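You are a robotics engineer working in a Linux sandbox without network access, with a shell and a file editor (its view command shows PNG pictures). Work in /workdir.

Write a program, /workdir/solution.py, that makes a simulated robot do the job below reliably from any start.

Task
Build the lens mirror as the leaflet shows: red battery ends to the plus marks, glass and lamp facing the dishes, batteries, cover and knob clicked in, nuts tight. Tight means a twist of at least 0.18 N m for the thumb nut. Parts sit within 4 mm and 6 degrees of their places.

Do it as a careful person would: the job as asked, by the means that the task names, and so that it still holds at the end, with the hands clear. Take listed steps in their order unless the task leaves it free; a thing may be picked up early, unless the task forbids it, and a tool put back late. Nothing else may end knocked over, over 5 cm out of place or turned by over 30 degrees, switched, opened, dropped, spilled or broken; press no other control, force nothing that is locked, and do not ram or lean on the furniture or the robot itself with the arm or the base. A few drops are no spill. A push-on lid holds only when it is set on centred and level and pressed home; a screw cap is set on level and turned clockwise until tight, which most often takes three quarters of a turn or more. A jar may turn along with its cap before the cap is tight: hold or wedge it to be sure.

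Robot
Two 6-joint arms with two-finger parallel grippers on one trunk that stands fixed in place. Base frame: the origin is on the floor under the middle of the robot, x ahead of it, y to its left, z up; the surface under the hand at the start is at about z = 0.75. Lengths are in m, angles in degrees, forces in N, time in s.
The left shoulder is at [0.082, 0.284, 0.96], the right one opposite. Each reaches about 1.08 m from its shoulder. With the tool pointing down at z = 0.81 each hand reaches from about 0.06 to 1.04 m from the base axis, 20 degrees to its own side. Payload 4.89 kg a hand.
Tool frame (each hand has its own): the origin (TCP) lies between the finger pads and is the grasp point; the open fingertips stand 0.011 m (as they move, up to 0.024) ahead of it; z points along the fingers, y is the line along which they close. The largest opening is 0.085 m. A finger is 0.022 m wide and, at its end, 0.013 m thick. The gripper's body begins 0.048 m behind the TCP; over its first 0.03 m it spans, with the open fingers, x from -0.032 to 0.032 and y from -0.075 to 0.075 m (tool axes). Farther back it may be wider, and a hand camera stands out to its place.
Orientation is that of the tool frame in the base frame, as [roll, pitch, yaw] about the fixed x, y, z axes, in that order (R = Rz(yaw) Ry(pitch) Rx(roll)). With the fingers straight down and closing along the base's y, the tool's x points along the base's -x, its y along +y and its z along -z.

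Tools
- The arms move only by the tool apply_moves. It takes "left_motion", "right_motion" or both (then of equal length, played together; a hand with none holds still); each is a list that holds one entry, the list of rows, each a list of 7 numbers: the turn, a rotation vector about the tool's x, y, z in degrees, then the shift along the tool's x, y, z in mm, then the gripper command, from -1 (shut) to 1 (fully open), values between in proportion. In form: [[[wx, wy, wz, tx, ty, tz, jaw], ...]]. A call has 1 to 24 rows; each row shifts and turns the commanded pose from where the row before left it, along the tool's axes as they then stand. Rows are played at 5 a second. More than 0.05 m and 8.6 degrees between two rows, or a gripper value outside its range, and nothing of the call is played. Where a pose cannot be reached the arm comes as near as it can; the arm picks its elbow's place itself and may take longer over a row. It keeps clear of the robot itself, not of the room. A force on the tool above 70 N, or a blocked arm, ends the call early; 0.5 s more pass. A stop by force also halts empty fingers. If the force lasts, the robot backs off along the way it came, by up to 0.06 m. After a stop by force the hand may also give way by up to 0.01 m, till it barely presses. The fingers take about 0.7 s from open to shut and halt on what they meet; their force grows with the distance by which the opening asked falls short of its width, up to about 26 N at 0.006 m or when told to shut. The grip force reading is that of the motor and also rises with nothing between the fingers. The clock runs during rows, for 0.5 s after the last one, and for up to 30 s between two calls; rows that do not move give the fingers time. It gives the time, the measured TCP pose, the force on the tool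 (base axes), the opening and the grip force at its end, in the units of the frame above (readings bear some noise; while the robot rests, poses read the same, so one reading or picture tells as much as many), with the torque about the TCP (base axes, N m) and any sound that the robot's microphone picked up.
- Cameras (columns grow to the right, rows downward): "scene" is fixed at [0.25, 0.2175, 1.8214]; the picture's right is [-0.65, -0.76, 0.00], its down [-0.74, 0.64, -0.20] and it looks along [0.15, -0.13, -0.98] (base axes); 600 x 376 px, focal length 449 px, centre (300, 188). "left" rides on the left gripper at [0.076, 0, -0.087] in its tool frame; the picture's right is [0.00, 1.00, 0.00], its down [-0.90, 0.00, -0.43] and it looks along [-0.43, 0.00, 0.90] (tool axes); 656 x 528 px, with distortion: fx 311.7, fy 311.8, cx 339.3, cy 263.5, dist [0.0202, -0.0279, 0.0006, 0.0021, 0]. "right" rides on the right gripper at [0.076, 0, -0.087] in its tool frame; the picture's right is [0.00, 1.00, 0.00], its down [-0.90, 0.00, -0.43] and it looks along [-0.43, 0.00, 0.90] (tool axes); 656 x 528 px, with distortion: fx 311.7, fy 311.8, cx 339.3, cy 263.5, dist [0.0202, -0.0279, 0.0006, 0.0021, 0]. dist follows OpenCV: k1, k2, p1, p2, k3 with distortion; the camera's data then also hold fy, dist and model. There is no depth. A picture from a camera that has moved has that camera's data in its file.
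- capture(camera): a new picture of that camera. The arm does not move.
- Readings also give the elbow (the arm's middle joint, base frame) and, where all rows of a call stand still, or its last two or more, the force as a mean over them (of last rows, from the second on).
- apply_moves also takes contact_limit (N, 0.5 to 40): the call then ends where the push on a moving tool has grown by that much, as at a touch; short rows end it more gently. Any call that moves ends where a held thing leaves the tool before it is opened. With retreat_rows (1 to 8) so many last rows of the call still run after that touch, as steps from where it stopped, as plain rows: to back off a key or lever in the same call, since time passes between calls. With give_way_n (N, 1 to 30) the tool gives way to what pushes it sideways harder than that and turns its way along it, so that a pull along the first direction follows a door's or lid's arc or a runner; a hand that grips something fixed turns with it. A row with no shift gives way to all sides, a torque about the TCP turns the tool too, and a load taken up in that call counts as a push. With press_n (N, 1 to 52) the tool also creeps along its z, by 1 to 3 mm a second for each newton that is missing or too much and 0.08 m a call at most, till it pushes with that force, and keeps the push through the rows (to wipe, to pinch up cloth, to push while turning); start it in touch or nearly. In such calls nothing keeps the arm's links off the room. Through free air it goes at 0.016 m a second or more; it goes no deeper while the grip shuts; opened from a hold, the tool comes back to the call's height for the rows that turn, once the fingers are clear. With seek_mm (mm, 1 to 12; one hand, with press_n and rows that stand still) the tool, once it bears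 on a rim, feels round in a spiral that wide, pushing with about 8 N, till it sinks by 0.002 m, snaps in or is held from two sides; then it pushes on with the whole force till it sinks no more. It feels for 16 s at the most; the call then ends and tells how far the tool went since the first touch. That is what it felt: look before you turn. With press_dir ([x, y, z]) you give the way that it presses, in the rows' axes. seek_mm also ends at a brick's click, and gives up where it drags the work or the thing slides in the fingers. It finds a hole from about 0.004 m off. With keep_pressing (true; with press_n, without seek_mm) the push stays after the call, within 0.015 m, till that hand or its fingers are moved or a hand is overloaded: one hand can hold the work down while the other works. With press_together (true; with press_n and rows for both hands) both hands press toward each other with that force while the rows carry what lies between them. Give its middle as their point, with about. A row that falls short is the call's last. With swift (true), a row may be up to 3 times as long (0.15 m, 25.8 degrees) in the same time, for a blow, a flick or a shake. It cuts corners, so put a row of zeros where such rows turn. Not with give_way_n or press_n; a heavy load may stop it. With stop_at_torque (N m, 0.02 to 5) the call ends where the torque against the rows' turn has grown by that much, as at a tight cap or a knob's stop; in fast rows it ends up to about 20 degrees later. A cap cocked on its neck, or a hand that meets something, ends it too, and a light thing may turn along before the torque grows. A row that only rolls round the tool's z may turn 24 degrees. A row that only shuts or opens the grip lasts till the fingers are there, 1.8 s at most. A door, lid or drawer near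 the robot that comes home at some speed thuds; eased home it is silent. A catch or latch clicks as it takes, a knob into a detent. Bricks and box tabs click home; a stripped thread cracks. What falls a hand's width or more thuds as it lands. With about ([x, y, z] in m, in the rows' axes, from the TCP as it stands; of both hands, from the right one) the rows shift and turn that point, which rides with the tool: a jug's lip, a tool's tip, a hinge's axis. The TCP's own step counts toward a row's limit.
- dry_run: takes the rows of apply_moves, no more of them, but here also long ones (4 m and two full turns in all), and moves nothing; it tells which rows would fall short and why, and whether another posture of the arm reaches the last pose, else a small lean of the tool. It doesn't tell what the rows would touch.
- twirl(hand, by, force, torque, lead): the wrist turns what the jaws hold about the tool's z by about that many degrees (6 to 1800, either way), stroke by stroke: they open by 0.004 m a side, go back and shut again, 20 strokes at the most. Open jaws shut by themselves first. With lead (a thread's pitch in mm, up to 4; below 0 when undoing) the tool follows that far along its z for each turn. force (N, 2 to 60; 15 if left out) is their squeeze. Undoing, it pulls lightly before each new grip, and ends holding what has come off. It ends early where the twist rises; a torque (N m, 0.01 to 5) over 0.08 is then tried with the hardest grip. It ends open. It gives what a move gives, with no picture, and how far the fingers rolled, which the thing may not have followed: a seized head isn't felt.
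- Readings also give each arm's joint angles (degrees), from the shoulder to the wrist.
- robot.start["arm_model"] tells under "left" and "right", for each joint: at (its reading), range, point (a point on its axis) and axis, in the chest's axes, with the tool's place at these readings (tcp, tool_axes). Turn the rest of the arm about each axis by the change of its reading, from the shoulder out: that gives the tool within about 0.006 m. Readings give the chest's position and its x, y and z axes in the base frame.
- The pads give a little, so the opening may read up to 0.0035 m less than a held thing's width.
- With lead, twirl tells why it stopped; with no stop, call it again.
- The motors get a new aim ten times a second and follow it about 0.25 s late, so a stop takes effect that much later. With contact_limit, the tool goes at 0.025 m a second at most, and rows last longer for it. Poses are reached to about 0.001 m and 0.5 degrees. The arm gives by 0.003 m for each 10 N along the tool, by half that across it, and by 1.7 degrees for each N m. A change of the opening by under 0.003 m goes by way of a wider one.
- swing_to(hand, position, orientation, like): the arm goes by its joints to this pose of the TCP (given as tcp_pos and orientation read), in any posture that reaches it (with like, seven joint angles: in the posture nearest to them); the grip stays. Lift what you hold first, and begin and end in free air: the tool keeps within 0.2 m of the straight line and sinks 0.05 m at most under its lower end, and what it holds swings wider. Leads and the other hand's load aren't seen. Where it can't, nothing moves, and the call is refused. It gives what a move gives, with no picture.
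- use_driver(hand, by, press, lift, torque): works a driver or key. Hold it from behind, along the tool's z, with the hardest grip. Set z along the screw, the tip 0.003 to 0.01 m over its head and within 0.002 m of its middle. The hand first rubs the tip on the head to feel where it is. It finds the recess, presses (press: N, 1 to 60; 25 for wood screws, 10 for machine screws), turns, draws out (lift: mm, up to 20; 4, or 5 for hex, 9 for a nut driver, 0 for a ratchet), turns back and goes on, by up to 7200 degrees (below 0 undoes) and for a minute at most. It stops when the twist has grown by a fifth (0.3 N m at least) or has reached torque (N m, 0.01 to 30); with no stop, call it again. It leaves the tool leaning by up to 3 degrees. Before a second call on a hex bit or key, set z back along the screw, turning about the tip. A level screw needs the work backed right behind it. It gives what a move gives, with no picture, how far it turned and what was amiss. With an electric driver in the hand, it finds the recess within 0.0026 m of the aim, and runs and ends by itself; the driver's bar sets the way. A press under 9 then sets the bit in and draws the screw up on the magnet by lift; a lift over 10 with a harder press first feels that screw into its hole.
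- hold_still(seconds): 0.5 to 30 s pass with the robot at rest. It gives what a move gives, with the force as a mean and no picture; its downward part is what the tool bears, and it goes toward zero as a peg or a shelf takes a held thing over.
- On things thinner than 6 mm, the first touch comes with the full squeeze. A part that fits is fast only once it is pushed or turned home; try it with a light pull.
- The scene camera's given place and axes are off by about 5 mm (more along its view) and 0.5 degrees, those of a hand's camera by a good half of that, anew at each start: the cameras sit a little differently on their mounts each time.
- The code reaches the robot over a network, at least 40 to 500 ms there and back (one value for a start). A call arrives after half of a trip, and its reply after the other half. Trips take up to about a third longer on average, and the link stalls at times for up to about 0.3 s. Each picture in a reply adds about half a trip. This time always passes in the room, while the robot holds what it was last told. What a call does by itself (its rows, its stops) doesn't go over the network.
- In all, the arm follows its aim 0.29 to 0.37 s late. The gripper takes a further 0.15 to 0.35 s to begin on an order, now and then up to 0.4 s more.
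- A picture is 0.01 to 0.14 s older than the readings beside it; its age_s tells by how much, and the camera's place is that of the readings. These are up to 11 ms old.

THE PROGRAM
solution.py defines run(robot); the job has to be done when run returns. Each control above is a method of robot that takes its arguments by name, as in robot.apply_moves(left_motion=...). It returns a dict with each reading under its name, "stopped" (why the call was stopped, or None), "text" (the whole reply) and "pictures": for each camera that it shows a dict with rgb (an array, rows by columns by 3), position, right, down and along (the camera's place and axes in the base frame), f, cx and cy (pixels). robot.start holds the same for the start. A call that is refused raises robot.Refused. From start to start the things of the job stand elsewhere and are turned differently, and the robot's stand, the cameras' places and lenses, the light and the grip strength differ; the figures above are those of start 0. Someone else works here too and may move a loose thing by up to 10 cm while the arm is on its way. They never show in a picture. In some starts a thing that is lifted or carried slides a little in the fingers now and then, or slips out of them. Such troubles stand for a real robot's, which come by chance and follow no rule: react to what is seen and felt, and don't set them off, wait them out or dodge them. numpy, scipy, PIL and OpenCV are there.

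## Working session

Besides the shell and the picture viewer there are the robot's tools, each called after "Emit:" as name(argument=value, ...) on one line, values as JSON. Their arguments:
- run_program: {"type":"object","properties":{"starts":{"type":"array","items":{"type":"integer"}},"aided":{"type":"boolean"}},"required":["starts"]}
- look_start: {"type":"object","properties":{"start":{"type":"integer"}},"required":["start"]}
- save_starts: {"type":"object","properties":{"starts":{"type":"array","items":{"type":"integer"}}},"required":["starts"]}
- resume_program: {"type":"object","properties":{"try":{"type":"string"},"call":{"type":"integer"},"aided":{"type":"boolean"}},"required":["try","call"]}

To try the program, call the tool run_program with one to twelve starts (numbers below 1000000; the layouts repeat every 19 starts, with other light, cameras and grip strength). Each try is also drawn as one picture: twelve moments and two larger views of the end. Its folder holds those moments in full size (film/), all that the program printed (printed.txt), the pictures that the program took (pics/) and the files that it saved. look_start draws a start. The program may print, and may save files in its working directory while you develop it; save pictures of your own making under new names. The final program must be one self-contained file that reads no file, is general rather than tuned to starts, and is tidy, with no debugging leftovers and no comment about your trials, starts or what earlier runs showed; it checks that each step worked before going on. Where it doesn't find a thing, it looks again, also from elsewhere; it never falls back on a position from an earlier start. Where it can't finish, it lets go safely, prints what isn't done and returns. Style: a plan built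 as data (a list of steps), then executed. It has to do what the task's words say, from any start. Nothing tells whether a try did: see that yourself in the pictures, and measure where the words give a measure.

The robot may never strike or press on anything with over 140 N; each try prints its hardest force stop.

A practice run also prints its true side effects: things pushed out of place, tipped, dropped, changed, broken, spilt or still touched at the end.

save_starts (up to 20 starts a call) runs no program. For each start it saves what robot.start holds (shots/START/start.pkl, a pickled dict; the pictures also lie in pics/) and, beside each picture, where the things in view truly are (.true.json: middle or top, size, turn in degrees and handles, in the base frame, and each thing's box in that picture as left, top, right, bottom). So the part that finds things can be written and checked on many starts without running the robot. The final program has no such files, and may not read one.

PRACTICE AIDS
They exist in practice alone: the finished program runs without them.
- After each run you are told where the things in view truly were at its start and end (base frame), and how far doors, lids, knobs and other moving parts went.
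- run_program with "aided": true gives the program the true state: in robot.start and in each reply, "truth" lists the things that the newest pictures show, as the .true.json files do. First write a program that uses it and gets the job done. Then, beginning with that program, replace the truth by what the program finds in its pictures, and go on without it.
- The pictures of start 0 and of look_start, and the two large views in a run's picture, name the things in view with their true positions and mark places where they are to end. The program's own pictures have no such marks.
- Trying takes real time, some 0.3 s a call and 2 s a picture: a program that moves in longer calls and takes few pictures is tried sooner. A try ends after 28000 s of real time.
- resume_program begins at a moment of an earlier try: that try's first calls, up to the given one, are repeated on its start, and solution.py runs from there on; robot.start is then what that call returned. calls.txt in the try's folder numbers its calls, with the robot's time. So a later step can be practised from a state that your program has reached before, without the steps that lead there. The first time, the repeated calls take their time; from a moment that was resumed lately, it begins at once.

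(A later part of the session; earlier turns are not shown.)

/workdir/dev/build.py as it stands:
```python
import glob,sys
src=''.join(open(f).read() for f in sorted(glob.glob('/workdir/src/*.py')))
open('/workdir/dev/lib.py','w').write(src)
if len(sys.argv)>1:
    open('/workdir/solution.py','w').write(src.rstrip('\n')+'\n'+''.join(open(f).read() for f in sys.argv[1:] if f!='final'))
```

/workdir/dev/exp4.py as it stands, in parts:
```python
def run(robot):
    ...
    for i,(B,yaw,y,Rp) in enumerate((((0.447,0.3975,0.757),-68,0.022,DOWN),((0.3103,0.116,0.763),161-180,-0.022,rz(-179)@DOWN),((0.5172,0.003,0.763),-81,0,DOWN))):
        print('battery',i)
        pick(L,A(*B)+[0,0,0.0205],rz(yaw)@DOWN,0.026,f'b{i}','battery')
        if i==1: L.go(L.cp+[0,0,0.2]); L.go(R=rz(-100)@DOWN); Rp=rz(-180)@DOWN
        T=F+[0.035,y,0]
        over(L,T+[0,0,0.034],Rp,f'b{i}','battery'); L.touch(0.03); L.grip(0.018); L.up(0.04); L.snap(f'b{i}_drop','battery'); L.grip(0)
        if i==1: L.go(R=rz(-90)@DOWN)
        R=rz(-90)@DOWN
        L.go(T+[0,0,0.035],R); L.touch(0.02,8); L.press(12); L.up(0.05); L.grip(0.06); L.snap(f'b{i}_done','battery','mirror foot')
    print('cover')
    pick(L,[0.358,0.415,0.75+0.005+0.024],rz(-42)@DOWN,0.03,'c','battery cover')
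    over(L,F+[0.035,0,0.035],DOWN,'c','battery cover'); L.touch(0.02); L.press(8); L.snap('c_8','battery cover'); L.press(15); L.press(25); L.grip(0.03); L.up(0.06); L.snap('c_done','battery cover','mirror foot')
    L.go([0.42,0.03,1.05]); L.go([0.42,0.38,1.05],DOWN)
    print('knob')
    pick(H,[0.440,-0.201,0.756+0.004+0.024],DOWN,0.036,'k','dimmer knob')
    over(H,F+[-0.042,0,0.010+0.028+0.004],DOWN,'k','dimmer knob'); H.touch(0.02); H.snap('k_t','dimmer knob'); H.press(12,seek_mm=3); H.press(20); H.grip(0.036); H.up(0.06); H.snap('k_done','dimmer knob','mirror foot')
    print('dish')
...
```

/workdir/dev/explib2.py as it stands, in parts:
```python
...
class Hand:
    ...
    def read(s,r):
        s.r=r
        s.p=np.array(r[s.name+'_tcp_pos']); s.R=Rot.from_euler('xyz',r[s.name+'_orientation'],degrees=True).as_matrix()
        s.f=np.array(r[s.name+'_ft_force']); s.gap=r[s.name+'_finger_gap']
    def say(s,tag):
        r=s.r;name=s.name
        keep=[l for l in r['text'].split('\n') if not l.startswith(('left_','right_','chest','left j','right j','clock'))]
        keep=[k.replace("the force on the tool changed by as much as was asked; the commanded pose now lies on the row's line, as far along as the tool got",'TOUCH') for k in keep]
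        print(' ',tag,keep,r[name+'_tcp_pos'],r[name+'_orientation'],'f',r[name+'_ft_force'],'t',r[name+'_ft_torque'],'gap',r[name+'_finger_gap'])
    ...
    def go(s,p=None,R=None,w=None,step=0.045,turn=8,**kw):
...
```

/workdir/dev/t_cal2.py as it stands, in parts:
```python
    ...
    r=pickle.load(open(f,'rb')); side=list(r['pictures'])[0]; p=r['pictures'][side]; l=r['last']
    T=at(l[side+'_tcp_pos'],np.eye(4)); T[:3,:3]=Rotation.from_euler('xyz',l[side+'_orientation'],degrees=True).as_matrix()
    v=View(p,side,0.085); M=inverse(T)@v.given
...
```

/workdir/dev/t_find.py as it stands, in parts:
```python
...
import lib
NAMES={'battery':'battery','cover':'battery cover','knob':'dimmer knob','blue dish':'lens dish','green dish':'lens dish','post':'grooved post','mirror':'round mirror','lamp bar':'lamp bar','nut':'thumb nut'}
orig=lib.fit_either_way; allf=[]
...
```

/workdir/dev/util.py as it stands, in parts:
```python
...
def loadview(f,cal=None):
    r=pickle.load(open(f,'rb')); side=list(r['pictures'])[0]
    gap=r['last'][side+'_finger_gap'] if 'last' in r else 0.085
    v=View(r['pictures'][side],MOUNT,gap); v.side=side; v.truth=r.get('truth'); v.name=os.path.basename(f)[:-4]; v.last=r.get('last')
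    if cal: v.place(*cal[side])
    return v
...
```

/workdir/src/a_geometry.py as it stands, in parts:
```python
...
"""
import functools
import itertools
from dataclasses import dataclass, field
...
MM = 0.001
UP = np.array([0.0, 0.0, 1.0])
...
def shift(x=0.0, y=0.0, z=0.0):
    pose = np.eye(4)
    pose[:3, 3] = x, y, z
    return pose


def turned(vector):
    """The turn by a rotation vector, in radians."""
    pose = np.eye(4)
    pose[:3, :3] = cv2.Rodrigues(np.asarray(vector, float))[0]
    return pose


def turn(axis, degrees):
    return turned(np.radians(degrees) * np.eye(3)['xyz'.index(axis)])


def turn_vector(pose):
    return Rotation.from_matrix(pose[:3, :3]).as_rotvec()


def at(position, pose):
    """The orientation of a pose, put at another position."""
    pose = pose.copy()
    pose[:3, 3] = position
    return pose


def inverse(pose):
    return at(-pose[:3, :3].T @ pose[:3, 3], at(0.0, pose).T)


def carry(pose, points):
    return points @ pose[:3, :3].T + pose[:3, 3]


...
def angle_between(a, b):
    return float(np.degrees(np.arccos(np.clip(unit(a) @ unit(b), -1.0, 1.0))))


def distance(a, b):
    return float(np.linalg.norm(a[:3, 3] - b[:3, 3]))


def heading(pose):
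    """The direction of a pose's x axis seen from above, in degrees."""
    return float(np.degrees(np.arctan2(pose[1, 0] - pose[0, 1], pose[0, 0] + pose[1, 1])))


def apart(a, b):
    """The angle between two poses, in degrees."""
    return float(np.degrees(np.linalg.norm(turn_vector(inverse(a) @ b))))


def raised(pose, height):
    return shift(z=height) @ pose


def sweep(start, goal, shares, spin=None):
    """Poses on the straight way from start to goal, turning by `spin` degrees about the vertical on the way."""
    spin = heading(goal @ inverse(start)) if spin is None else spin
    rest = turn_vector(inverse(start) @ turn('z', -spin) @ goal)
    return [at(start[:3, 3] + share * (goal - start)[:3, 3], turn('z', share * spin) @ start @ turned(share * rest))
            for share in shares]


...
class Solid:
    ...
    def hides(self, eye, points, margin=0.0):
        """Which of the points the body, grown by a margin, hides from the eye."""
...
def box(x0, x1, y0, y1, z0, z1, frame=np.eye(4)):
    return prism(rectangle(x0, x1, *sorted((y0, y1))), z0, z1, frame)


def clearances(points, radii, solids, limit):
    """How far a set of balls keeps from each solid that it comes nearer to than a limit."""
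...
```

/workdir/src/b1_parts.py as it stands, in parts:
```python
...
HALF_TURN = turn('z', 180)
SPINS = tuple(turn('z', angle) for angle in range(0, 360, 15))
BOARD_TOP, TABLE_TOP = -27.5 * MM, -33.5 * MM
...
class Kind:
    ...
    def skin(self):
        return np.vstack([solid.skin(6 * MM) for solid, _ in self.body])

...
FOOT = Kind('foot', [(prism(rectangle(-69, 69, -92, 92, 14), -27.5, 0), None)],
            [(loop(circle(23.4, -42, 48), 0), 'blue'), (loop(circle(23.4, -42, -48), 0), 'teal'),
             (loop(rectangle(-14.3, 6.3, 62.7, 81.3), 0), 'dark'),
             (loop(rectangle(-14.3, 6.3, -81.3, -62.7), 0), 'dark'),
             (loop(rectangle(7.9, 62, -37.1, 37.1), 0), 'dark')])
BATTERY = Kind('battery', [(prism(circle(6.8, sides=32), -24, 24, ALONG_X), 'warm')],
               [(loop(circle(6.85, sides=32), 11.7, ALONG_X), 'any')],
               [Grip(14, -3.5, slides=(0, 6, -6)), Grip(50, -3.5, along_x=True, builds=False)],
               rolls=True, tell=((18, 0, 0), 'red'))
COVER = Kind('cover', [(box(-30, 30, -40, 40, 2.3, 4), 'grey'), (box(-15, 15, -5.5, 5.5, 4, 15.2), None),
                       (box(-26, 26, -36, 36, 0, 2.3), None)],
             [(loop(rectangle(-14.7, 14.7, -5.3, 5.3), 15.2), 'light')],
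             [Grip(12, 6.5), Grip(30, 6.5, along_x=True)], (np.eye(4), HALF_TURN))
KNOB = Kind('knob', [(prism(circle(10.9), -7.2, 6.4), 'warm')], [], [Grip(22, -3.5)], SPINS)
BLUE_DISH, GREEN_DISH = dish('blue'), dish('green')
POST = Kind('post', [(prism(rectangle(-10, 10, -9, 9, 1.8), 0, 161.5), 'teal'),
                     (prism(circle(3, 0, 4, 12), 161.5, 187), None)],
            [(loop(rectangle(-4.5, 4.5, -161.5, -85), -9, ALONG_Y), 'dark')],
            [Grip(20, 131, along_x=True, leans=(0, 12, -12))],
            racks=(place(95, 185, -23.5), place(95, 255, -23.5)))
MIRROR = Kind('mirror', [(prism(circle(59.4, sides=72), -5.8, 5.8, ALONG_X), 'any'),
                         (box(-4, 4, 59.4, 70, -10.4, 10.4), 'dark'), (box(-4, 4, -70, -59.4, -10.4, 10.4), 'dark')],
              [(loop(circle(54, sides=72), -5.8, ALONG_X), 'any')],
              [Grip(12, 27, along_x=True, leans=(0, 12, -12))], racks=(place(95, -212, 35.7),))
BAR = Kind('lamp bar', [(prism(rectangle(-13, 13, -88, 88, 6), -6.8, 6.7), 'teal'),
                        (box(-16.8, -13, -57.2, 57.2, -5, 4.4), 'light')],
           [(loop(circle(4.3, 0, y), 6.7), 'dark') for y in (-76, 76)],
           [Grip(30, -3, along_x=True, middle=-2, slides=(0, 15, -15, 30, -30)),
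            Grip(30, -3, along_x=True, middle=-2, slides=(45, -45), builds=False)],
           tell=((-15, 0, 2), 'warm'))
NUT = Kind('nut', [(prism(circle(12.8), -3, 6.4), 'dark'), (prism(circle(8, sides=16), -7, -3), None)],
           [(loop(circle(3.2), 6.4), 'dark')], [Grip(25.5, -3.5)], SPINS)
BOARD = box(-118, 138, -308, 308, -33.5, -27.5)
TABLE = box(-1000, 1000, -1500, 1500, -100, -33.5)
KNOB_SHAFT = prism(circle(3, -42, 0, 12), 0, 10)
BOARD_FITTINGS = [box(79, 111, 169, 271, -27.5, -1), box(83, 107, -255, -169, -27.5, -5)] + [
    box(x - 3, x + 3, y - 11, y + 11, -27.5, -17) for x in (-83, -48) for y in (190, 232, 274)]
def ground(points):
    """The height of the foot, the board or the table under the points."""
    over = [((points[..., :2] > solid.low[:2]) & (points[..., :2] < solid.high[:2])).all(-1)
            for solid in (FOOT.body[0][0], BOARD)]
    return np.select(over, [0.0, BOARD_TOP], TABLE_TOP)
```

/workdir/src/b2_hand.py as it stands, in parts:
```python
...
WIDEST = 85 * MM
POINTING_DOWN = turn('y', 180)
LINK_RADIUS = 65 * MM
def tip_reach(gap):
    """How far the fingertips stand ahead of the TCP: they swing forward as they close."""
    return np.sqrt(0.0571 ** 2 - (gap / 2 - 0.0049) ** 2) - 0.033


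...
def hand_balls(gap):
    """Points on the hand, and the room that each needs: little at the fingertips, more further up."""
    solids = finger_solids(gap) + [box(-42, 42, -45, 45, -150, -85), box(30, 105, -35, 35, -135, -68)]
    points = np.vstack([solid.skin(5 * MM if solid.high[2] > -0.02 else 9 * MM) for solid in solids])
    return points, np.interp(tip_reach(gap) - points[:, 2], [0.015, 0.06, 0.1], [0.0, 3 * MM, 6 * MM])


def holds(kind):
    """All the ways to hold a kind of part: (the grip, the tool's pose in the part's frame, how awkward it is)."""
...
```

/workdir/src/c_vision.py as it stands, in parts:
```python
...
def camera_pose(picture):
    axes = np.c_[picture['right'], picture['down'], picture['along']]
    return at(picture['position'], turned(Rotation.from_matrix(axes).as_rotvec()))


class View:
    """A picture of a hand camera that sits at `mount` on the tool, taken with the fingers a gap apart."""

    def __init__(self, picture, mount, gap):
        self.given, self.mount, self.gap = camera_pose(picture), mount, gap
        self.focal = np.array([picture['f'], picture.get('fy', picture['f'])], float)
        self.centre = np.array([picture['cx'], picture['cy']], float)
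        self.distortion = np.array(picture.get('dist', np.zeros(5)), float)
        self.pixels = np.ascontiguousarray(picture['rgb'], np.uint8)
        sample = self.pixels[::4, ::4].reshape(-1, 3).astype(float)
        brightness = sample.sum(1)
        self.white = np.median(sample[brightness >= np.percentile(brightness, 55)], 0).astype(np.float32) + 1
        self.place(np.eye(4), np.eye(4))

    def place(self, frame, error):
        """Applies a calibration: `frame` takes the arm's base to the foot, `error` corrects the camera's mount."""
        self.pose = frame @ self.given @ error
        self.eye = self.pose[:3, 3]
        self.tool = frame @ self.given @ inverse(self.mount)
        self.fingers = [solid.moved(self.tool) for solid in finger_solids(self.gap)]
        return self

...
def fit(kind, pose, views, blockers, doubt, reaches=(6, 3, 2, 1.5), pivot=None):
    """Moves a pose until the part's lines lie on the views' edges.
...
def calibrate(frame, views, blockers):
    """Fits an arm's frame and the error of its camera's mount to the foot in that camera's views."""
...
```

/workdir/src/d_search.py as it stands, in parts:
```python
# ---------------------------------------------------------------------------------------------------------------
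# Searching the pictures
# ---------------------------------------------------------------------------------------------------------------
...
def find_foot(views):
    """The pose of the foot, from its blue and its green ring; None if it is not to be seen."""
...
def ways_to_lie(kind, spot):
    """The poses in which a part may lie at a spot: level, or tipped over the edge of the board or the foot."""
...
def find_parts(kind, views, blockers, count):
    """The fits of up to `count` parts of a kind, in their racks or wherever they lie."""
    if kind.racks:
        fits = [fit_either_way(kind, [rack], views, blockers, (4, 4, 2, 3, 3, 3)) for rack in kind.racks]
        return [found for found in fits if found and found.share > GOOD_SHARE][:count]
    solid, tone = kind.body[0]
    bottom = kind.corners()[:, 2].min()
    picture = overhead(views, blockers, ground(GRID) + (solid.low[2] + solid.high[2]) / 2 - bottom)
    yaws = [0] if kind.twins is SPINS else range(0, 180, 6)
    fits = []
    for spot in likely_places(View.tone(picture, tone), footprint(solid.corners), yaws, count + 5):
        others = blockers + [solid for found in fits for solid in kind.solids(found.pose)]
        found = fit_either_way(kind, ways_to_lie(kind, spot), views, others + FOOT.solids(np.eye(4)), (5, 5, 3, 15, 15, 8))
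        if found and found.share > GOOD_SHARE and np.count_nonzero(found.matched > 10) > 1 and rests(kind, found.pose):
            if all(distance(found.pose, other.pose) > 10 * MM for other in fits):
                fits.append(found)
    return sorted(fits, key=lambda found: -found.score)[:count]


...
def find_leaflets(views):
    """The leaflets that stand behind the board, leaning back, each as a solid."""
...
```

```bash
cd /workdir && sed -i 's/yaws, count + 5)/yaws, count + 8)/' src/d_search.py && sed -i 's/box(-42, 42, -45, 45, -150, -85)/box(-42, 42, -45, 45, -190, -85)/' src/b2_hand.py && cat > src/e_arm.py <<'E'
# ---------------------------------------------------------------------------------------------------------------
# The arms
# ---------------------------------------------------------------------------------------------------------------

MOST_ROWS = 24


class Trouble(Exception):
    """Something did not go as it should; the step has to be begun anew."""


class Links:
    """An arm's chain of joints, from the robot's own model of it. Poses are in the base frame."""

    def __init__(self, start, side):
        model = start['arm_model'][side]
        self.live = np.ptp(model['range'], axis=1) > 0
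        self.rest, self.limits, self.points, self.axes = (np.array(model[key], float)[self.live]
                                                          for key in ('at', 'range', 'point', 'axis'))
        self.limits += (8, -8)
        self.chest = with_axes(start['chest position'], model_axes=start['chest axes'])
        self.tool = with_axes(model['tcp'], model_axes=model['tool_axes'])

    def chain(self, joints):
        """The tool's pose, and each joint's point and axis."""
        pose, points, axes = self.chest, [], []
        for point, axis, angle in zip(self.points, self.axes, np.radians(joints - self.rest)):
            points.append(carry(pose, point))
            axes.append(pose[:3, :3] @ axis)
            spin = turned(axis * angle)
            pose = pose @ at(point - spin[:3, :3] @ point, spin)
        return pose @ self.tool, np.array(points), np.array(axes)

    def solve(self, goal, joints, wraps=True):
        """The joint angles for a pose, near the given ones; None where it is out of reach.

        wraps: whether the last joint may get there the other way round.
        """
        for _ in range(16):
            tool, points, axes = self.chain(joints)
            error = np.r_[(goal - tool)[:3, 3], turn_vector(goal @ inverse(tool))]
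            if np.abs(error).max() < 2 * MM:
                if wraps:
                    joints = np.r_[joints[:-1], (joints[-1] + 180) % 360 - 180]
                return joints if ((joints > self.limits[:, 0]) & (joints < self.limits[:, 1])).all() else None
            slopes = np.c_[np.cross(axes, tool[:3, 3] - points), axes]
            step = np.degrees(np.linalg.solve(slopes @ slopes.T + 1e-4 * np.eye(6), slopes @ error))
            joints = joints + step / max(1.0, np.abs(step[:-1]).max() / 25)
        return None

    def forearm(self, joints):
        """Points along the forearm and the wrist."""
        tool, points, _ = self.chain(joints)
        line = np.vstack([points[2:5], carry(tool, np.array([0, 0, -0.24]))])
        return np.vstack([np.linspace(a, b, 5) for a, b in zip(line, line[1:])])


class Arm:
    """An arm with its hand and camera. Its poses are in the foot's frame, as far as that is known."""

    def __init__(self, robot, side):
        self.robot, self.side = robot, side
        self.outward = 1 if side == 'left' else -1
        self.links = Links(robot.start, side)
        self.frame, self.camera_error = np.eye(4), np.eye(4)
        self.sounds = ''
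        self.read(robot.start)
        self.opening = WIDEST
        self.mount = inverse(self.pose) @ camera_pose(robot.start['pictures'][side])

    @property
    def pose(self):
        return self.frame @ self.reading

    def read(self, reply):
        angles = Rotation.from_euler('xyz', reply[f'{self.side}_orientation'], degrees=True)
        self.reading = at(reply[f'{self.side}_tcp_pos'], turned(angles.as_rotvec()))
        self.joints = np.array(reply[f'{self.side}_joint angles'], float)[self.links.live]
        self.gap = reply[f'{self.side}_finger_gap']
        self.sounds += ''.join(line for line in reply['text'].splitlines() if line.startswith('heard'))
        return reply

    def joints_for(self, pose, joints=None):
        """The joint angles for a pose: on the way from the given ones, or else by any way."""
        return self.links.solve(inverse(self.frame) @ pose, self.joints if joints is None else joints, joints is None)

    def capture(self):
        picture = self.robot.capture(camera=self.side)['pictures'][self.side]
        return View(picture, self.mount, self.gap).place(self.frame, self.camera_error)

    def play(self, poses, **options):
        """Takes the tool through the poses, a row for each. Returns why it was stopped, or None."""
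        jaw = float(np.clip(2 * self.opening / WIDEST - 1, -1, 1))
        changes = [inverse(a) @ b for a, b in zip([self.pose] + poses, poses)]
        rows = [[*np.degrees(turn_vector(change)).tolist(), *(change[:3, 3] / MM).tolist(), jaw] for change in changes]
        for first in range(0, len(rows), MOST_ROWS):
            motion = {f'{self.side}_motion': [rows[first:first + MOST_ROWS]]}
            stopped = self.read(self.robot.apply_moves(**motion, **options))['stopped']
            if stopped:
                return stopped
        return None

    def glide(self, *goals, spins=None, rest=0):
        """Goes through free air from goal to goal, easing in and out, and then rests for some rows."""
        poses, start = [], self.pose
        for goal, spin in zip(goals, spins or itertools.repeat(None)):
            spin = heading(goal @ inverse(start)) if spin is None else spin
            angle = abs(spin) + apart(turn('z', spin) @ start, goal)
            length = max(distance(start, goal) / (45 * MM), angle / 8)
            if length > 0.002:
                count = int(np.ceil(length)) + (2 if length > 0.25 else 0)
                paces = np.minimum(np.minimum(np.arange(count) + 1, count - np.arange(count)), 3)
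                poses += sweep(start, goal, np.cumsum(paces) / paces.sum(), spin)
            start = goal
        stopped = self.play(poses + [start] * rest)
        if stopped or distance(self.pose, start) > 12 * MM or apart(self.pose, start) > 4:
            raise Trouble(f'the {self.side} hand fell short of its aim ({stopped or "out of reach"})')

    def settle(self, goal):
        """Goes to a goal close by, and corrects until it stands there well."""
        self.glide(goal, rest=2)
        for _ in range(3):
            if distance(self.pose, goal) < 0.4 * MM and apart(self.pose, goal) < 0.3:
                break
            self.glide(*sweep(self.pose, goal, [0.65]), rest=2)

    def feel(self, goal, force, pace):
        """Goes straight towards a goal, by `pace` a row, until it touches something. Returns whether it did."""
        count = int(np.ceil(distance(self.pose, goal) / pace)) + 1
        return bool(self.play(sweep(self.pose, goal, np.arange(1, count + 1) / count), contact_limit=force))

    def lower(self, depth, force, pace):
        return self.feel(raised(self.pose, -depth), force, pace)

    def press(self, force, **options):
        """Pushes straight down with a force."""
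        self.play([self.pose] * 6, press_n=force, press_dir=(-self.pose[2, :3]).tolist(), **options)

    def set_opening(self, opening):
        if opening != self.opening:
            self.opening = opening
            self.play([self.pose])


E
python - <<'E'
p='/workdir/src/e_arm.py'
s=open(p).read().replace("model_axes=","")
open(p,'w').write(s)
p='/workdir/src/a_geometry.py'
s=open(p).read()
s=s.replace('''def inverse(pose):''','''def with_axes(position, axes):
    """The pose at a position whose x, y and z axes are, as nearly as can be, the given ones."""
    return at(position, turned(Rotation.from_matrix(np.transpose(axes)).as_rotvec()))


def inverse(pose):''',1)
open(p,'w').write(s)
p='/workdir/src/c_vision.py'
s=open(p).read()
s=s.replace('''    axes = np.c_[picture['right'], picture['down'], picture['along']]
    return at(picture['position'], turned(Rotation.from_matrix(axes).as_rotvec()))
''','''    return with_axes(picture['position'], [picture['right'], picture['down'], picture['along']])
''')
open(p,'w').write(s)
E
cat > src/f_bench.py <<'E'
# ---------------------------------------------------------------------------------------------------------------
# What stands where, and where the hands have room
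# ---------------------------------------------------------------------------------------------------------------

COMFORT = 12 * MM
APPROACH = 45 * MM


@dataclass(eq=False)
class Part:
    kind: Kind
    pose: np.ndarray
    built: bool = False

    def solids(self):
        return self.kind.solids(self.pose)

    def middle(self):
        corners = self.kind.corners(self.pose)
        return (corners.min(0) + corners.max(0)) / 2


@dataclass
class Grasp:
    """How an arm takes a part: `hold` is the tool's pose in the part's frame, `opening` that on the way down."""
    arm: Arm
    part: Part
    grip: Grip
    hold: np.ndarray
    opening: float

    @property
    def let_go(self):
        """The opening that frees the part."""
        return (self.grip.width + 5) * MM


class Bench:
    """The parts and whatever else is in the way, in the foot's frame."""

    def __init__(self):
        self.parts, self.leaflets, self.failures = [], [], []

    def loose(self, kind):
        return [part for part in self.parts if part.kind is kind and not part.built]

    def blockers(self, but=None):
        """What may hide a part from a camera, the foot aside."""
        others = [solid for part in self.parts if part is not but for solid in part.solids()]
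        return BOARD_FITTINGS + self.leaflets + others

    def obstacles(self, but=None):
        """All that a hand has to keep clear of. Beside the parts stand other people's things, which it stays above."""
        sides = []
        for side in (1, -1):
            edge = max([420] + [side * part.middle()[1] / MM + 55 for part in self.parts])
            sides.append(box(-250, 400, side * edge, side * 900, -40, 100))
        return self.blockers(but) + [TABLE, BOARD, KNOB_SHAFT, *FOOT.solids(np.eye(4)), *sides]

    @staticmethod
    def gaps(arm, tool, joints, opening, obstacles, load=np.zeros((0, 3))):
        """How near the hand, its load (points in the tool frame) and the forearm come to the obstacles."""
        points, radii = hand_balls(round(opening, 3))
        forearm = carry(arm.frame, arm.links.forearm(joints))
        return np.r_[clearances(carry(tool, np.r_[points, load]), np.r_[radii, np.zeros(len(load))], obstacles, COMFORT),
                     clearances(forearm, np.full(len(forearm), LINK_RADIUS), obstacles, COMFORT)]

    def burden(self, arm, tool, opening, obstacles):
        """How cramped or far round a pose is for an arm; infinite if it is out of reach or touches something."""
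        joints = arm.joints_for(tool)
        gaps = self.gaps(arm, tool, joints, opening, obstacles) if joints is not None else np.zeros(1)
        if (gaps < 1 * MM).any():
            return np.inf
        failures = sum(side == arm.side and distance(tool, failed) < 0.06 and apart(tool, failed) < 25
                       for side, failed in self.failures)
        return (4 * (1 - gaps / COMFORT) ** 3).sum() + abs(joints[-1] - arm.joints[-1]) / 400 + 3 * failures

    def best_seat(self, grasp, seats, obstacles, known=None):
        """The least burden of setting a held part into one of some seats, and that seat's index."""
        known = {} if known is None else known
        burdens = []
        for seat in seats:
            tool = seat @ grasp.hold
            key = (np.round(tool, 4) + 0.0).tobytes()
            if key not in known:
                known[key] = self.burden(grasp.arm, tool, grasp.let_go, obstacles)
            burdens.append(known[key])
        return min(burdens), int(np.argmin(burdens))

    def best_grasp(self, arm, part, seats=None):
        """The best way for an arm to take a part and, if seats are given, to set it into one; None if there is none."""
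        obstacles, known = self.obstacles(part), {}
        best, least = None, np.inf
        for grip, hold, cost in sorted(holds(part.kind), key=lambda way: way[2]):
            if seats and grip.builds:
                cost += self.best_seat(Grasp(arm, part, grip, hold, 0.0), seats, obstacles, known)[0]
            elif seats:
                continue
            for spare, narrowness in ((12, 0.0), (6, 1.0)):
                opening = (grip.width + spare) * MM
                total = cost + narrowness
                for height, weight in ((0.0, 1.0), (APPROACH / 2, 0.1), (APPROACH, 0.1)):
                    if total < least:
                        total += weight * self.burden(arm, part.pose @ raised(hold, height), opening, obstacles)
                if total < least:
                    best, least = Grasp(arm, part, grip, hold, opening), total
        return best

    def free_spots(self, part):
        """The poses in which a part can be laid aside: its empty racks, or the roomiest spots on the board."""
        kind = part.kind
        others = self.blockers(part) + FOOT.solids(np.eye(4))
        if kind.racks:
            taken = [other.pose for other in self.parts if other is not part]
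            return [rack @ way for rack in kind.racks for way in (np.eye(4), HALF_TURN)
                    if all(distance(rack, pose) > 15 * MM for pose in taken)]
        spots = [raised(place(x, y, 0, yaw), BOARD_TOP - kind.corners()[:, 2].min())
                 for x in range(-80, 81, 20) for y in range(-280, 281, 20) for yaw in (0, 90)]
        spots = [spot for spot in spots if (ground(kind.corners(spot) + 0.0) == BOARD_TOP).all()]
        room = [clearances(carry(spot, kind.skin), np.zeros(len(kind.skin)), others, 0.06).min(initial=0.06)
                - 0.03 * distance(spot, part.pose) for spot in spots]
        return [spots[index] @ way for index in np.argsort(room)[::-1][:6] for way in (np.eye(4), HALF_TURN)]

    def route(self, arm, goal, grasp=None):
        """The lowest clear way to a goal: up, across and down. Returns its corners, and the spin up to each."""
        start = arm.pose
        obstacles = self.obstacles(grasp and grasp.part)
        load = carry(inverse(grasp.hold), grasp.part.kind.skin) if grasp else np.zeros((0, 3))
        gap = grasp.grip.width * MM if grasp else arm.opening
        hanging = max(-carry(at(0.0, tool), np.r_[load, [[0, 0, tip_reach(gap)]]])[:, 2].min() for tool in (start, goal))
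        lowest = max(start[2, 3], goal[2, 3], hanging + (12 if grasp else 35) * MM)
        spin = heading(goal @ inverse(start))
        for height, spin in itertools.product(lowest + np.arange(0, 0.32, 0.02), (spin, spin - np.copysign(360, spin))):
            first, second = (raised(tool, height - tool[2, 3]) for tool in (start, goal))
            count = int(max(distance(first, second) / (15 * MM), abs(spin) / 8)) + 2
            joints = arm.joints
            for tool in sweep(first, second, np.linspace(0, 1, count), spin):
                joints = arm.joints_for(tool, joints)
                if joints is None or (self.gaps(arm, tool, joints, gap, obstacles, load) < 9 * MM).any():
                    break
            else:
                return (first, second, goal), (0, spin, 0)
        raise Trouble(f'the {arm.side} hand has no clear way')

    def viewpoint(self, arm, points, others, avoid):
        """The best pose from which an arm's camera sees some points past others, from a side not yet used."""
        obstacles = self.obstacles()
        middle = (points.min(0) + points.max(0)) / 2
        near = 0.17 + 0.7 * np.linalg.norm(np.ptp(points, axis=0))
        options = []
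        for yaw, pitch, extra in itertools.product(range(0, 360, 30), (0, 20), (0.0, 0.06, 0.12)):
            camera = turn('z', yaw) @ turn('y', pitch) @ POINTING_DOWN @ arm.mount
            camera = at(middle - (near + extra) * camera[:3, 2], camera)
            tool = camera @ inverse(arm.mount)
            hidden = np.any([solid.hides(camera[:3, 3], points) for solid in others], 0).mean()
            alike = sum(max(0.0, 1 - angle_between(camera[:3, 2], view.pose[:3, 2]) / 35) for view in avoid)
            options.append((5 * hidden + 5 * alike + 8 * extra + pitch / 60, tool))
        best, least = None, np.inf
        for cost, tool in sorted(options, key=lambda option: option[0]):
            if cost < least:
                cost += 5 * self.burden(arm, raised(tool, -10 * MM), WIDEST, obstacles)
            if cost < least:
                best, least = tool, cost
        if best is None:
            raise Trouble(f'the {arm.side} hand has no room to look')
        return best


E
cat > src/g_build.py <<'E'
# ---------------------------------------------------------------------------------------------------------------
# Building
# ---------------------------------------------------------------------------------------------------------------

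KIT = {POST: 2, MIRROR: 1, BAR: 1, BLUE_DISH: 1, GREEN_DISH: 1, BATTERY: 3, KNOB: 1, NUT: 2, COVER: 1}
FOOT_HEIGHT = 0.75 - TABLE_TOP
STUD_TIP = np.array([0, 4, 187]) * MM
NUT_PITCH, NUT_TRAVEL, NUT_TORQUE = 1.0 * MM, 6 * MM, 0.28
TRIES = 5

# Where the left camera stands (mm) and how its hand is turned (yaw, pitch); the right one mirrors it.
FIRST_LOOKS = [((400, 280, 1230), 0, 12), ((520, 120, 1250), 0, 20), ((380, 100, 1250), 0, 0)]
SURVEY_LOOKS = [((-100, 360, 317), 0, 0), ((170, 360, 317), 0, 25), ((170, 130, 317), 0, 25), ((-100, 130, 317), 0, 0)]
CALIBRATION_LOOKS = [((-120, -44, 215), 20, -5), ((-25, 95, 260), -75, 5), ((75, 65, 260), -140, 5),
                     ((55, -32, 250), -30, 40)]


@dataclass
class Step:
    """A step of the leaflet: a part of a kind goes into its seat, in the foot's frame.

    entry: how high over the seat (mm) the part first meets what guides it.
    push: the force (N) that presses it home; none for a part that only has to be let down.
    clicks: whether it clicks in.
    on_posts: whether its seat goes with the tops of the posts.
    release: how high over the seat (mm) the fingers let go of it.
    """
    name: str
    kind: Kind
    seat: np.ndarray
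    method: Callable
    entry: float
    push: float = 0.0
    clicks: bool = False
    on_posts: bool = False
    release: float = 0.0


class Builder:
    def __init__(self, robot):
        self.robot = robot
        self.arms = [Arm(robot, side) for side in ('left', 'right')]
        self.bench = Bench()
        self.grasp = None
        self.last_seen = {}

    # -- Moving ------------------------------------------------------------------------------------------------

    def travel(self, arm, goal, rest=0):
        """Takes a hand to a goal by a clear way, once the other hand has made room."""
        for other in self.arms:
            if other is not arm:
                self.park(other)
        corners, spins = self.bench.route(arm, goal, self.grasp)
        try:
            arm.glide(*corners, spins=spins, rest=rest)
        except Trouble:
            self.bench.failures.append((arm.side, goal))
            raise

    def park(self, arm):
        goal = arm.frame @ shift(0.42, 0.52 * arm.outward, 1.1) @ POINTING_DOWN
        if distance(arm.pose, goal) > 0.02:
            corners, spins = self.bench.route(arm, goal)
            arm.glide(*corners, spins=spins)

    def arms_for(self, point):
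        """Both arms, the one on whose side a point lies first."""
        return sorted(self.arms, key=lambda arm: -arm.outward * (point[1] + 0.02 * arm.pose[2, 3] * 0))

    # -- Looking -----------------------------------------------------------------------------------------------

    def look_from(self, arm, tool):
        self.travel(arm, tool, rest=0 if arm.opening < WIDEST else 4)
        arm.set_opening(WIDEST)
        return arm.capture()

    def look_round(self, arm, looks, frame=np.eye(4)):
        """Pictures from those of some camera places that the arm can get to."""
        views = []
        for (x, y, z), yaw, pitch in looks:
            tool = turn('z', arm.outward * yaw) @ turn('y', pitch) @ POINTING_DOWN
            tool = frame @ at(np.array([x, arm.outward * y, z]) * MM, tool @ arm.mount) @ inverse(arm.mount)
            for height in (0.0, 0.04, 0.08):
                if np.isfinite(self.bench.burden(arm, raised(tool, height), WIDEST, self.bench.obstacles())):
                    views.append(self.look_from(arm, raised(tool, height)))
                    break
        return views

    def look_at(self, arm, points, but=(), count=2):
        """Pictures of some points from different sides."""
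        others = [solid for part in self.bench.parts if part not in but for solid in part.solids()]
        views = []
        for _ in range(count):
            views.append(self.look_from(arm, self.bench.viewpoint(arm, points, others + self.bench.leaflets + [TABLE], views)))
        return views

    def get_bearings(self):
        """Finds the foot, calibrates both cameras on it, and finds the leaflets and the parts."""
        base = shift(-0.47, 0, -FOOT_HEIGHT)
        for arm in self.arms:
            arm.frame = base
            arm.glide(raised(arm.pose, max(0.0, 1.12 - arm.reading[2, 3])))
        views = {arm: [] for arm in self.arms}
        for look in FIRST_LOOKS:
            for arm in self.arms[::-1]:
                views[arm] += self.look_round(arm, [look], base)
            foot = find_foot(sum(views.values(), []))
            if foot is not None:
                break
        else:
            raise Trouble('the foot is not to be seen')
        self.bench.parts = [Part(kind, rack) for kind in KIT for rack in kind.racks]
        for arm in self.arms:
            arm.frame = inverse(foot) @ base
        overview = []
        for arm in self.arms:
            views[arm] += self.look_round(arm, SURVEY_LOOKS)
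            overview += views[arm]
            views[arm] += self.look_round(arm, CALIBRATION_LOOKS)
            arm.frame, arm.camera_error = calibrate(arm.frame, views[arm], self.bench.blockers())
            for view in views[arm]:
                view.place(arm.frame, arm.camera_error)
        self.bench.parts, self.bench.leaflets = [], find_leaflets(overview) or [LEAFLET_AT_NEAREST]
        self.take_stock(sum(views.values(), []))

    def take_stock(self, views):
        """Searches pictures for the parts whose places are not known."""
        for kind, count in KIT.items():
            missing = count - sum(part.kind is kind for part in self.bench.parts)
            if missing:
                self.bench.parts += [Part(kind, found.pose) for found in find_parts(kind, views, self.bench.blockers(), missing)]

    def lose_sight(self, part):
        self.bench.parts.remove(part)
        self.last_seen[part.kind] = part.middle()

    def locate(self, kind):
        """A loose part of a kind. If none is known, it is looked for where one last was, and then everywhere."""
        if kind in self.last_seen:
            spot = self.last_seen.pop(kind)
            spot[2] = ground(spot)
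            self.take_stock(self.look_at(self.arms_for(spot)[0], spot + np.array([[-1, -1, 0], [0, 0, 0.2], [1, 1, 0]]) * 0.05, count=3))
        if not self.bench.loose(kind):
            self.take_stock([view for arm in self.arms for view in self.look_round(arm, SURVEY_LOOKS + CALIBRATION_LOOKS)])
        if not self.bench.loose(kind):
            raise Trouble(f'no {kind.name} is to be seen')
        return self.bench.loose(kind)

    def refit(self, part, views, doubt, reaches=(6, 3, 2, 1.5), pivot=None):
        blockers = self.bench.blockers(part) + ([] if part.kind is BATTERY else FOOT.solids(np.eye(4)))
        return fit(part.kind, part.pose, views, blockers, doubt, reaches, pivot)

    # -- Taking and putting down -------------------------------------------------------------------------------

    def choose_grasp(self, step):
        """How to take a part for a step: so that it can be built in, or failing that, laid aside."""
        parts = sorted(self.locate(step.kind), key=lambda part: (apart(part.pose, step.seat) > 90 and bool(part.kind.racks), distance(part.pose, step.seat)))
        for seats in (self.seats(step, step.release), None):
            for part in parts:
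                for arm in self.arms_for(part.middle()):
                    grasp = self.bench.best_grasp(arm, part, seats)
                    if grasp:
                        return grasp, bool(seats)
        raise Trouble(f'the fingers have no room at the {step.kind.name}')

    def pick_up(self, grasp):
        arm, part = grasp.arm, grasp.part
        arm.set_opening(grasp.opening)
        self.travel(arm, part.pose @ raised(grasp.hold, APPROACH), rest=4)
        found = self.refit(part, [arm.capture()], (2, 2, 1, 3, 3, 3))
        if found.share < 0.45 or distance(found.pose, part.pose) > 4 * MM:
            self.lose_sight(part)
            raise Trouble(f'the {part.kind.name} is no longer where it was')
        part.pose = found.pose
        goal = part.pose @ grasp.hold
        arm.settle(part.pose @ raised(grasp.hold, APPROACH - 5 * MM))
        blocked = arm.feel(goal, 6, 4 * MM) and distance(arm.pose, goal) > 3 * MM
        if not blocked:
            arm.settle(goal)
            miss = (inverse(goal) @ arm.pose)[:3, 3]
            grasp.hold = grasp.hold @ shift(miss[0], 0, miss[2])
            arm.set_opening(0.0)
        if blocked or not self.grips(grasp):
            arm.set_opening(grasp.opening)
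            arm.feel(raised(arm.pose, APPROACH), 15, 5 * MM)
            self.bench.failures.append((arm.side, goal))
            self.lose_sight(part)
            raise Trouble(f'the fingers did not get hold of the {part.kind.name}')
        self.grasp = grasp
        arm.feel(raised(arm.pose, 30 * MM), 15, 5 * MM)
        self.check_held()

    @staticmethod
    def grips(grasp):
        return -3.5 * MM < grasp.arm.gap - grasp.grip.width * MM < 2.5 * MM

    def check_held(self):
        if not self.grips(self.grasp):
            raise Trouble(f'the {self.grasp.part.kind.name} slipped from the fingers')

    def measure_hold(self):
        """Takes a picture to see how the part sits in the fingers, and where the foot is."""
        arm, part = self.grasp.arm, self.grasp.part
        view = arm.capture()
        part.pose = view.tool @ inverse(self.grasp.hold)
        pads = view.tool @ shift(z=tip_reach(arm.gap) - 8 * MM)
        found = self.refit(part, [view], (1.5, 0.3, 0.5, 0.4, 1.5, 0.7), (4, 2.5, 1.5), pads)
        slid = self.refit(part, [view], (8, 0.3, 8, 0.4, 12, 0.7), (16, 10, 6, 3, 2, 1.5), pads)
        if slid.score > found.score + 0.25 * found.seen.sum():
            found = slid
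        if found.share < 0.35:
            raise Trouble(f'the {part.kind.name} is not to be made out in the fingers')
        part.pose = found.pose
        self.grasp.hold = inverse(part.pose) @ view.tool
        foot = fit(FOOT, np.eye(4), [view], self.bench.blockers(), (0.7, 0.7, 0.1, 0, 0, 0.3), (4, 2.5, 1.5))
        if foot.share > 0.7 and foot.matched.sum() > 80:
            arm.frame = inverse(foot.pose) @ arm.frame

    def hold_over(self, seats, height, release=0.0):
        """Carries the held part to a height over the best of some seats, lined up with it. Returns that seat."""
        grasp, arm = self.grasp, self.grasp.arm
        seat = None
        for _ in range(4):
            obstacles = self.bench.obstacles(grasp.part)
            if seat is None or not np.isfinite(self.bench.best_seat(grasp, [raised(seat, release)], obstacles)[0]):
                burden, index = self.bench.best_seat(grasp, [raised(seat, release) for seat in seats], obstacles)
                if not np.isfinite(burden):
                    raise Trouble(f'the {grasp.part.kind.name} sits awkwardly in the fingers')
                seat = seats[index]
                self.travel(arm, raised(seat, height + 15 * MM) @ grasp.hold, rest=4)
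                self.check_held()
                self.measure_hold()
                continue
            arm.settle(raised(seat, height) @ grasp.hold)
            self.check_held()
            aimed = grasp.hold
            self.measure_hold()
            if distance(inverse(aimed), inverse(grasp.hold)) < 1 * MM:
                arm.settle(raised(seat, height) @ grasp.hold)
                return seat
        raise Trouble(f'the {grasp.part.kind.name} does not keep still in the fingers')

    def height_over(self, seat):
        return (self.grasp.arm.pose @ inverse(self.grasp.hold) - seat)[2, 3]

    def let_go(self):
        """Opens the fingers and draws them clear of the part. Returns the part."""
        grasp, self.grasp = self.grasp, None
        grasp.part.pose = grasp.arm.pose @ inverse(grasp.hold)
        grasp.arm.set_opening(grasp.let_go)
        top = grasp.part.kind.corners(grasp.part.pose)[:, 2].max()
        grasp.arm.feel(raised(grasp.arm.pose, max(top + 40 * MM - grasp.arm.pose[2, 3], 20 * MM)), 15, 5 * MM)
        return grasp.part

    def lay_aside(self):
        """Sets the held part down where there is room round it, or back into a rack."""
        arm, part = self.grasp.arm, self.grasp.part
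        spots = [spot @ twin for spot in self.bench.free_spots(part) for twin in part.kind.twins[::3]]
        depth = (28 if part.kind.racks else 10) * MM
        spot = self.hold_over(spots, depth)
        arm.lower(depth + 3 * MM, 3, 2 * MM)
        if part.kind.racks and self.height_over(spot) > 5 * MM:
            arm.press(8, seek_mm=4)
        self.let_go()
        self.inspect(arm, [part])

    def recover(self):
        """After trouble: notes a part that has fallen, or puts down one that is still held."""
        if self.grasp and self.grips(self.grasp):
            try:
                self.lay_aside()
            except Trouble as trouble:
                print(f'  {trouble}')
        if self.grasp and self.grips(self.grasp):
            self.grasp.arm.lower(0.25, 3, 3 * MM)
            self.lose_sight(self.let_go())
        if self.grasp:
            grasp, self.grasp = self.grasp, None
            grasp.part.pose = grasp.arm.pose @ inverse(grasp.hold)
            self.lose_sight(grasp.part)

    # -- Building parts in -------------------------------------------------------------------------------------

    def seats(self, step, height=0.0):
        """The poses in which a part is right for a step, or a height (mm) over them."""
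        seat = step.seat
        if step.on_posts:
            studs = sorted((carry(post.pose, STUD_TIP) for post in self.built(POST)), key=lambda stud: stud[1])
            middle = studs[int(seat[1, 3] > 0)] if step.kind is NUT else np.mean(studs, 0)
            across = studs[1] - studs[0]
            seat = at((*middle[:2], seat[2, 3]), turned(np.arctan2(-across[0], across[1]) * UP) @ seat)
        return [raised(seat, height * MM) @ twin for twin in step.kind.twins]

    def built(self, kind):
        return [part for part in self.bench.parts if part.kind is kind and part.built]

    def insert(self, step):
        """Lowers the held part into its seat and presses it home."""
        arm = self.grasp.arm
        hover = (step.entry + 3) * MM
        for _ in range(3):
            seat = self.hold_over(self.seats(step), hover) if _ == 0 else self.line_up_again(seat, hover)
            arm.sounds = ''

            def home():
                return self.height_over(seat) < 2 * MM and (not step.clicks or 'snap' in arm.sounds)

            if not arm.lower(9 * MM, 2.5, 1 * MM) and hover > 7 * MM:
                arm.lower(self.height_over(seat) + 2 * MM, 4, 2 * MM)
            if step.push or self.height_over(seat) < hover - 9 * MM:
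                arm.press(step.push or 5)
            if step.push and not home():
                arm.press(step.push, seek_mm=3)
            self.check_held()
            if home():
                return seat
            arm.feel(raised(arm.pose, hover + 2 * MM - self.height_over(seat)), 15, 4 * MM)
        raise Trouble(f'the {step.kind.name} does not go in')

    def line_up_again(self, seat, hover):
        self.grasp.arm.settle(raised(seat, hover + 2 * MM) @ self.grasp.hold)
        self.measure_hold()
        self.grasp.arm.settle(raised(seat, hover) @ self.grasp.hold)
        return seat

    def push_in(self, step):
        """For a part that its seat holds fast."""
        self.insert(step)
        return self.let_go()

    def stand_in(self, step):
        """For a part that has play in its seat: it is set straight before it is let go."""
        self.insert(step)
        arm, upright = self.grasp.arm, step.seat @ self.grasp.hold
        arm.glide(at((*upright[:2, 3], arm.pose[2, 3]), upright), rest=2)
        return self.let_go()

    def lay_and_press(self, step):
        """For a battery: it is laid on its clips, and pressed in with the shut fingers."""
        arm = self.grasp.arm
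        hover = (step.entry + 3) * MM
        self.hold_over(self.seats(step), hover, step.release * MM)
        arm.lower(hover - 4 * MM, 3, 2 * MM)
        arm.sounds = ''
        part = self.let_go()
        part.pose = raised(step.seat, 5 * MM)
        arm.set_opening(0.0)
        tools = [raised(step.seat, 7 * MM + tip_reach(0.0)) @ turn('z', yaw) @ POINTING_DOWN for yaw in (90, -90)]
        tool = min(tools, key=lambda tool: self.bench.burden(arm, raised(tool, 14 * MM), 0.0, self.bench.obstacles()))
        self.travel(arm, raised(tool, 25 * MM))
        arm.settle(raised(tool, 18 * MM))
        arm.lower(20 * MM, 6, 2 * MM)
        arm.press(step.push)
        if 'snap' not in arm.sounds:
            arm.press(2 * step.push)
        height = (arm.pose - tool)[2, 3]
        arm.feel(raised(arm.pose, 30 * MM), 15, 5 * MM)
        if 'snap' not in arm.sounds and height > 1.5 * MM:
            self.lose_sight(part)
            raise Trouble('the battery did not click in')
        part.pose = step.seat
        return part

    def screw_on(self, step):
        """For a nut: it is set on its stud and turned down until it is tight."""
        arm, grip = self.grasp.arm, self.grasp.grip
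        self.insert(dataclasses.replace(step, seat=raised(step.seat, NUT_TRAVEL)))
        grasp, self.grasp = self.grasp, None
        part = grasp.part
        part.pose = at((*self.seats(step)[0][:2, 3], (arm.pose @ inverse(grasp.hold))[2, 3]), np.eye(4))
        arm.set_opening((grip.width + 10) * MM)
        for _ in range(8):
            arm.settle(raised(part.pose, grip.tips * MM + tip_reach(grip.width * MM))
                       @ turn('z', heading(arm.pose @ POINTING_DOWN)) @ POINTING_DOWN)
            reply = arm.read(self.robot.twirl(hand=arm.side, by=720, lead=NUT_PITCH / MM, torque=NUT_TORQUE))
            part.pose = raised(part.pose, -min(NUT_PITCH * reply['fingers rolled'] / 360, (part.pose - step.seat)[2, 3]))
            arm.opening = arm.gap
            if reply['stopped']:
                break
        arm.feel(raised(arm.pose, 30 * MM), 15, 5 * MM)
        if 'twist' not in (reply['stopped'] or ''):
            raise Trouble('the nut does not get tight')
        return part

    def inspect(self, arm, parts):
        """Looks at parts from two sides and fits them anew. Returns those that are not to be made out."""
        views = self.look_at(arm, np.vstack([carry(part.pose, part.kind.skin[::9]) for part in parts]), parts)
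        unclear = []
        for part in parts:
            found = self.refit(part, views, (0.3, 0.3, 2, 2, 2, 2) if part.kind is POST else (2, 2, 2, 2, 2, 2))
            if found.share > 0.4:
                part.pose = found.pose
            else:
                unclear.append(part)
        return unclear

    def carry_out(self, step):
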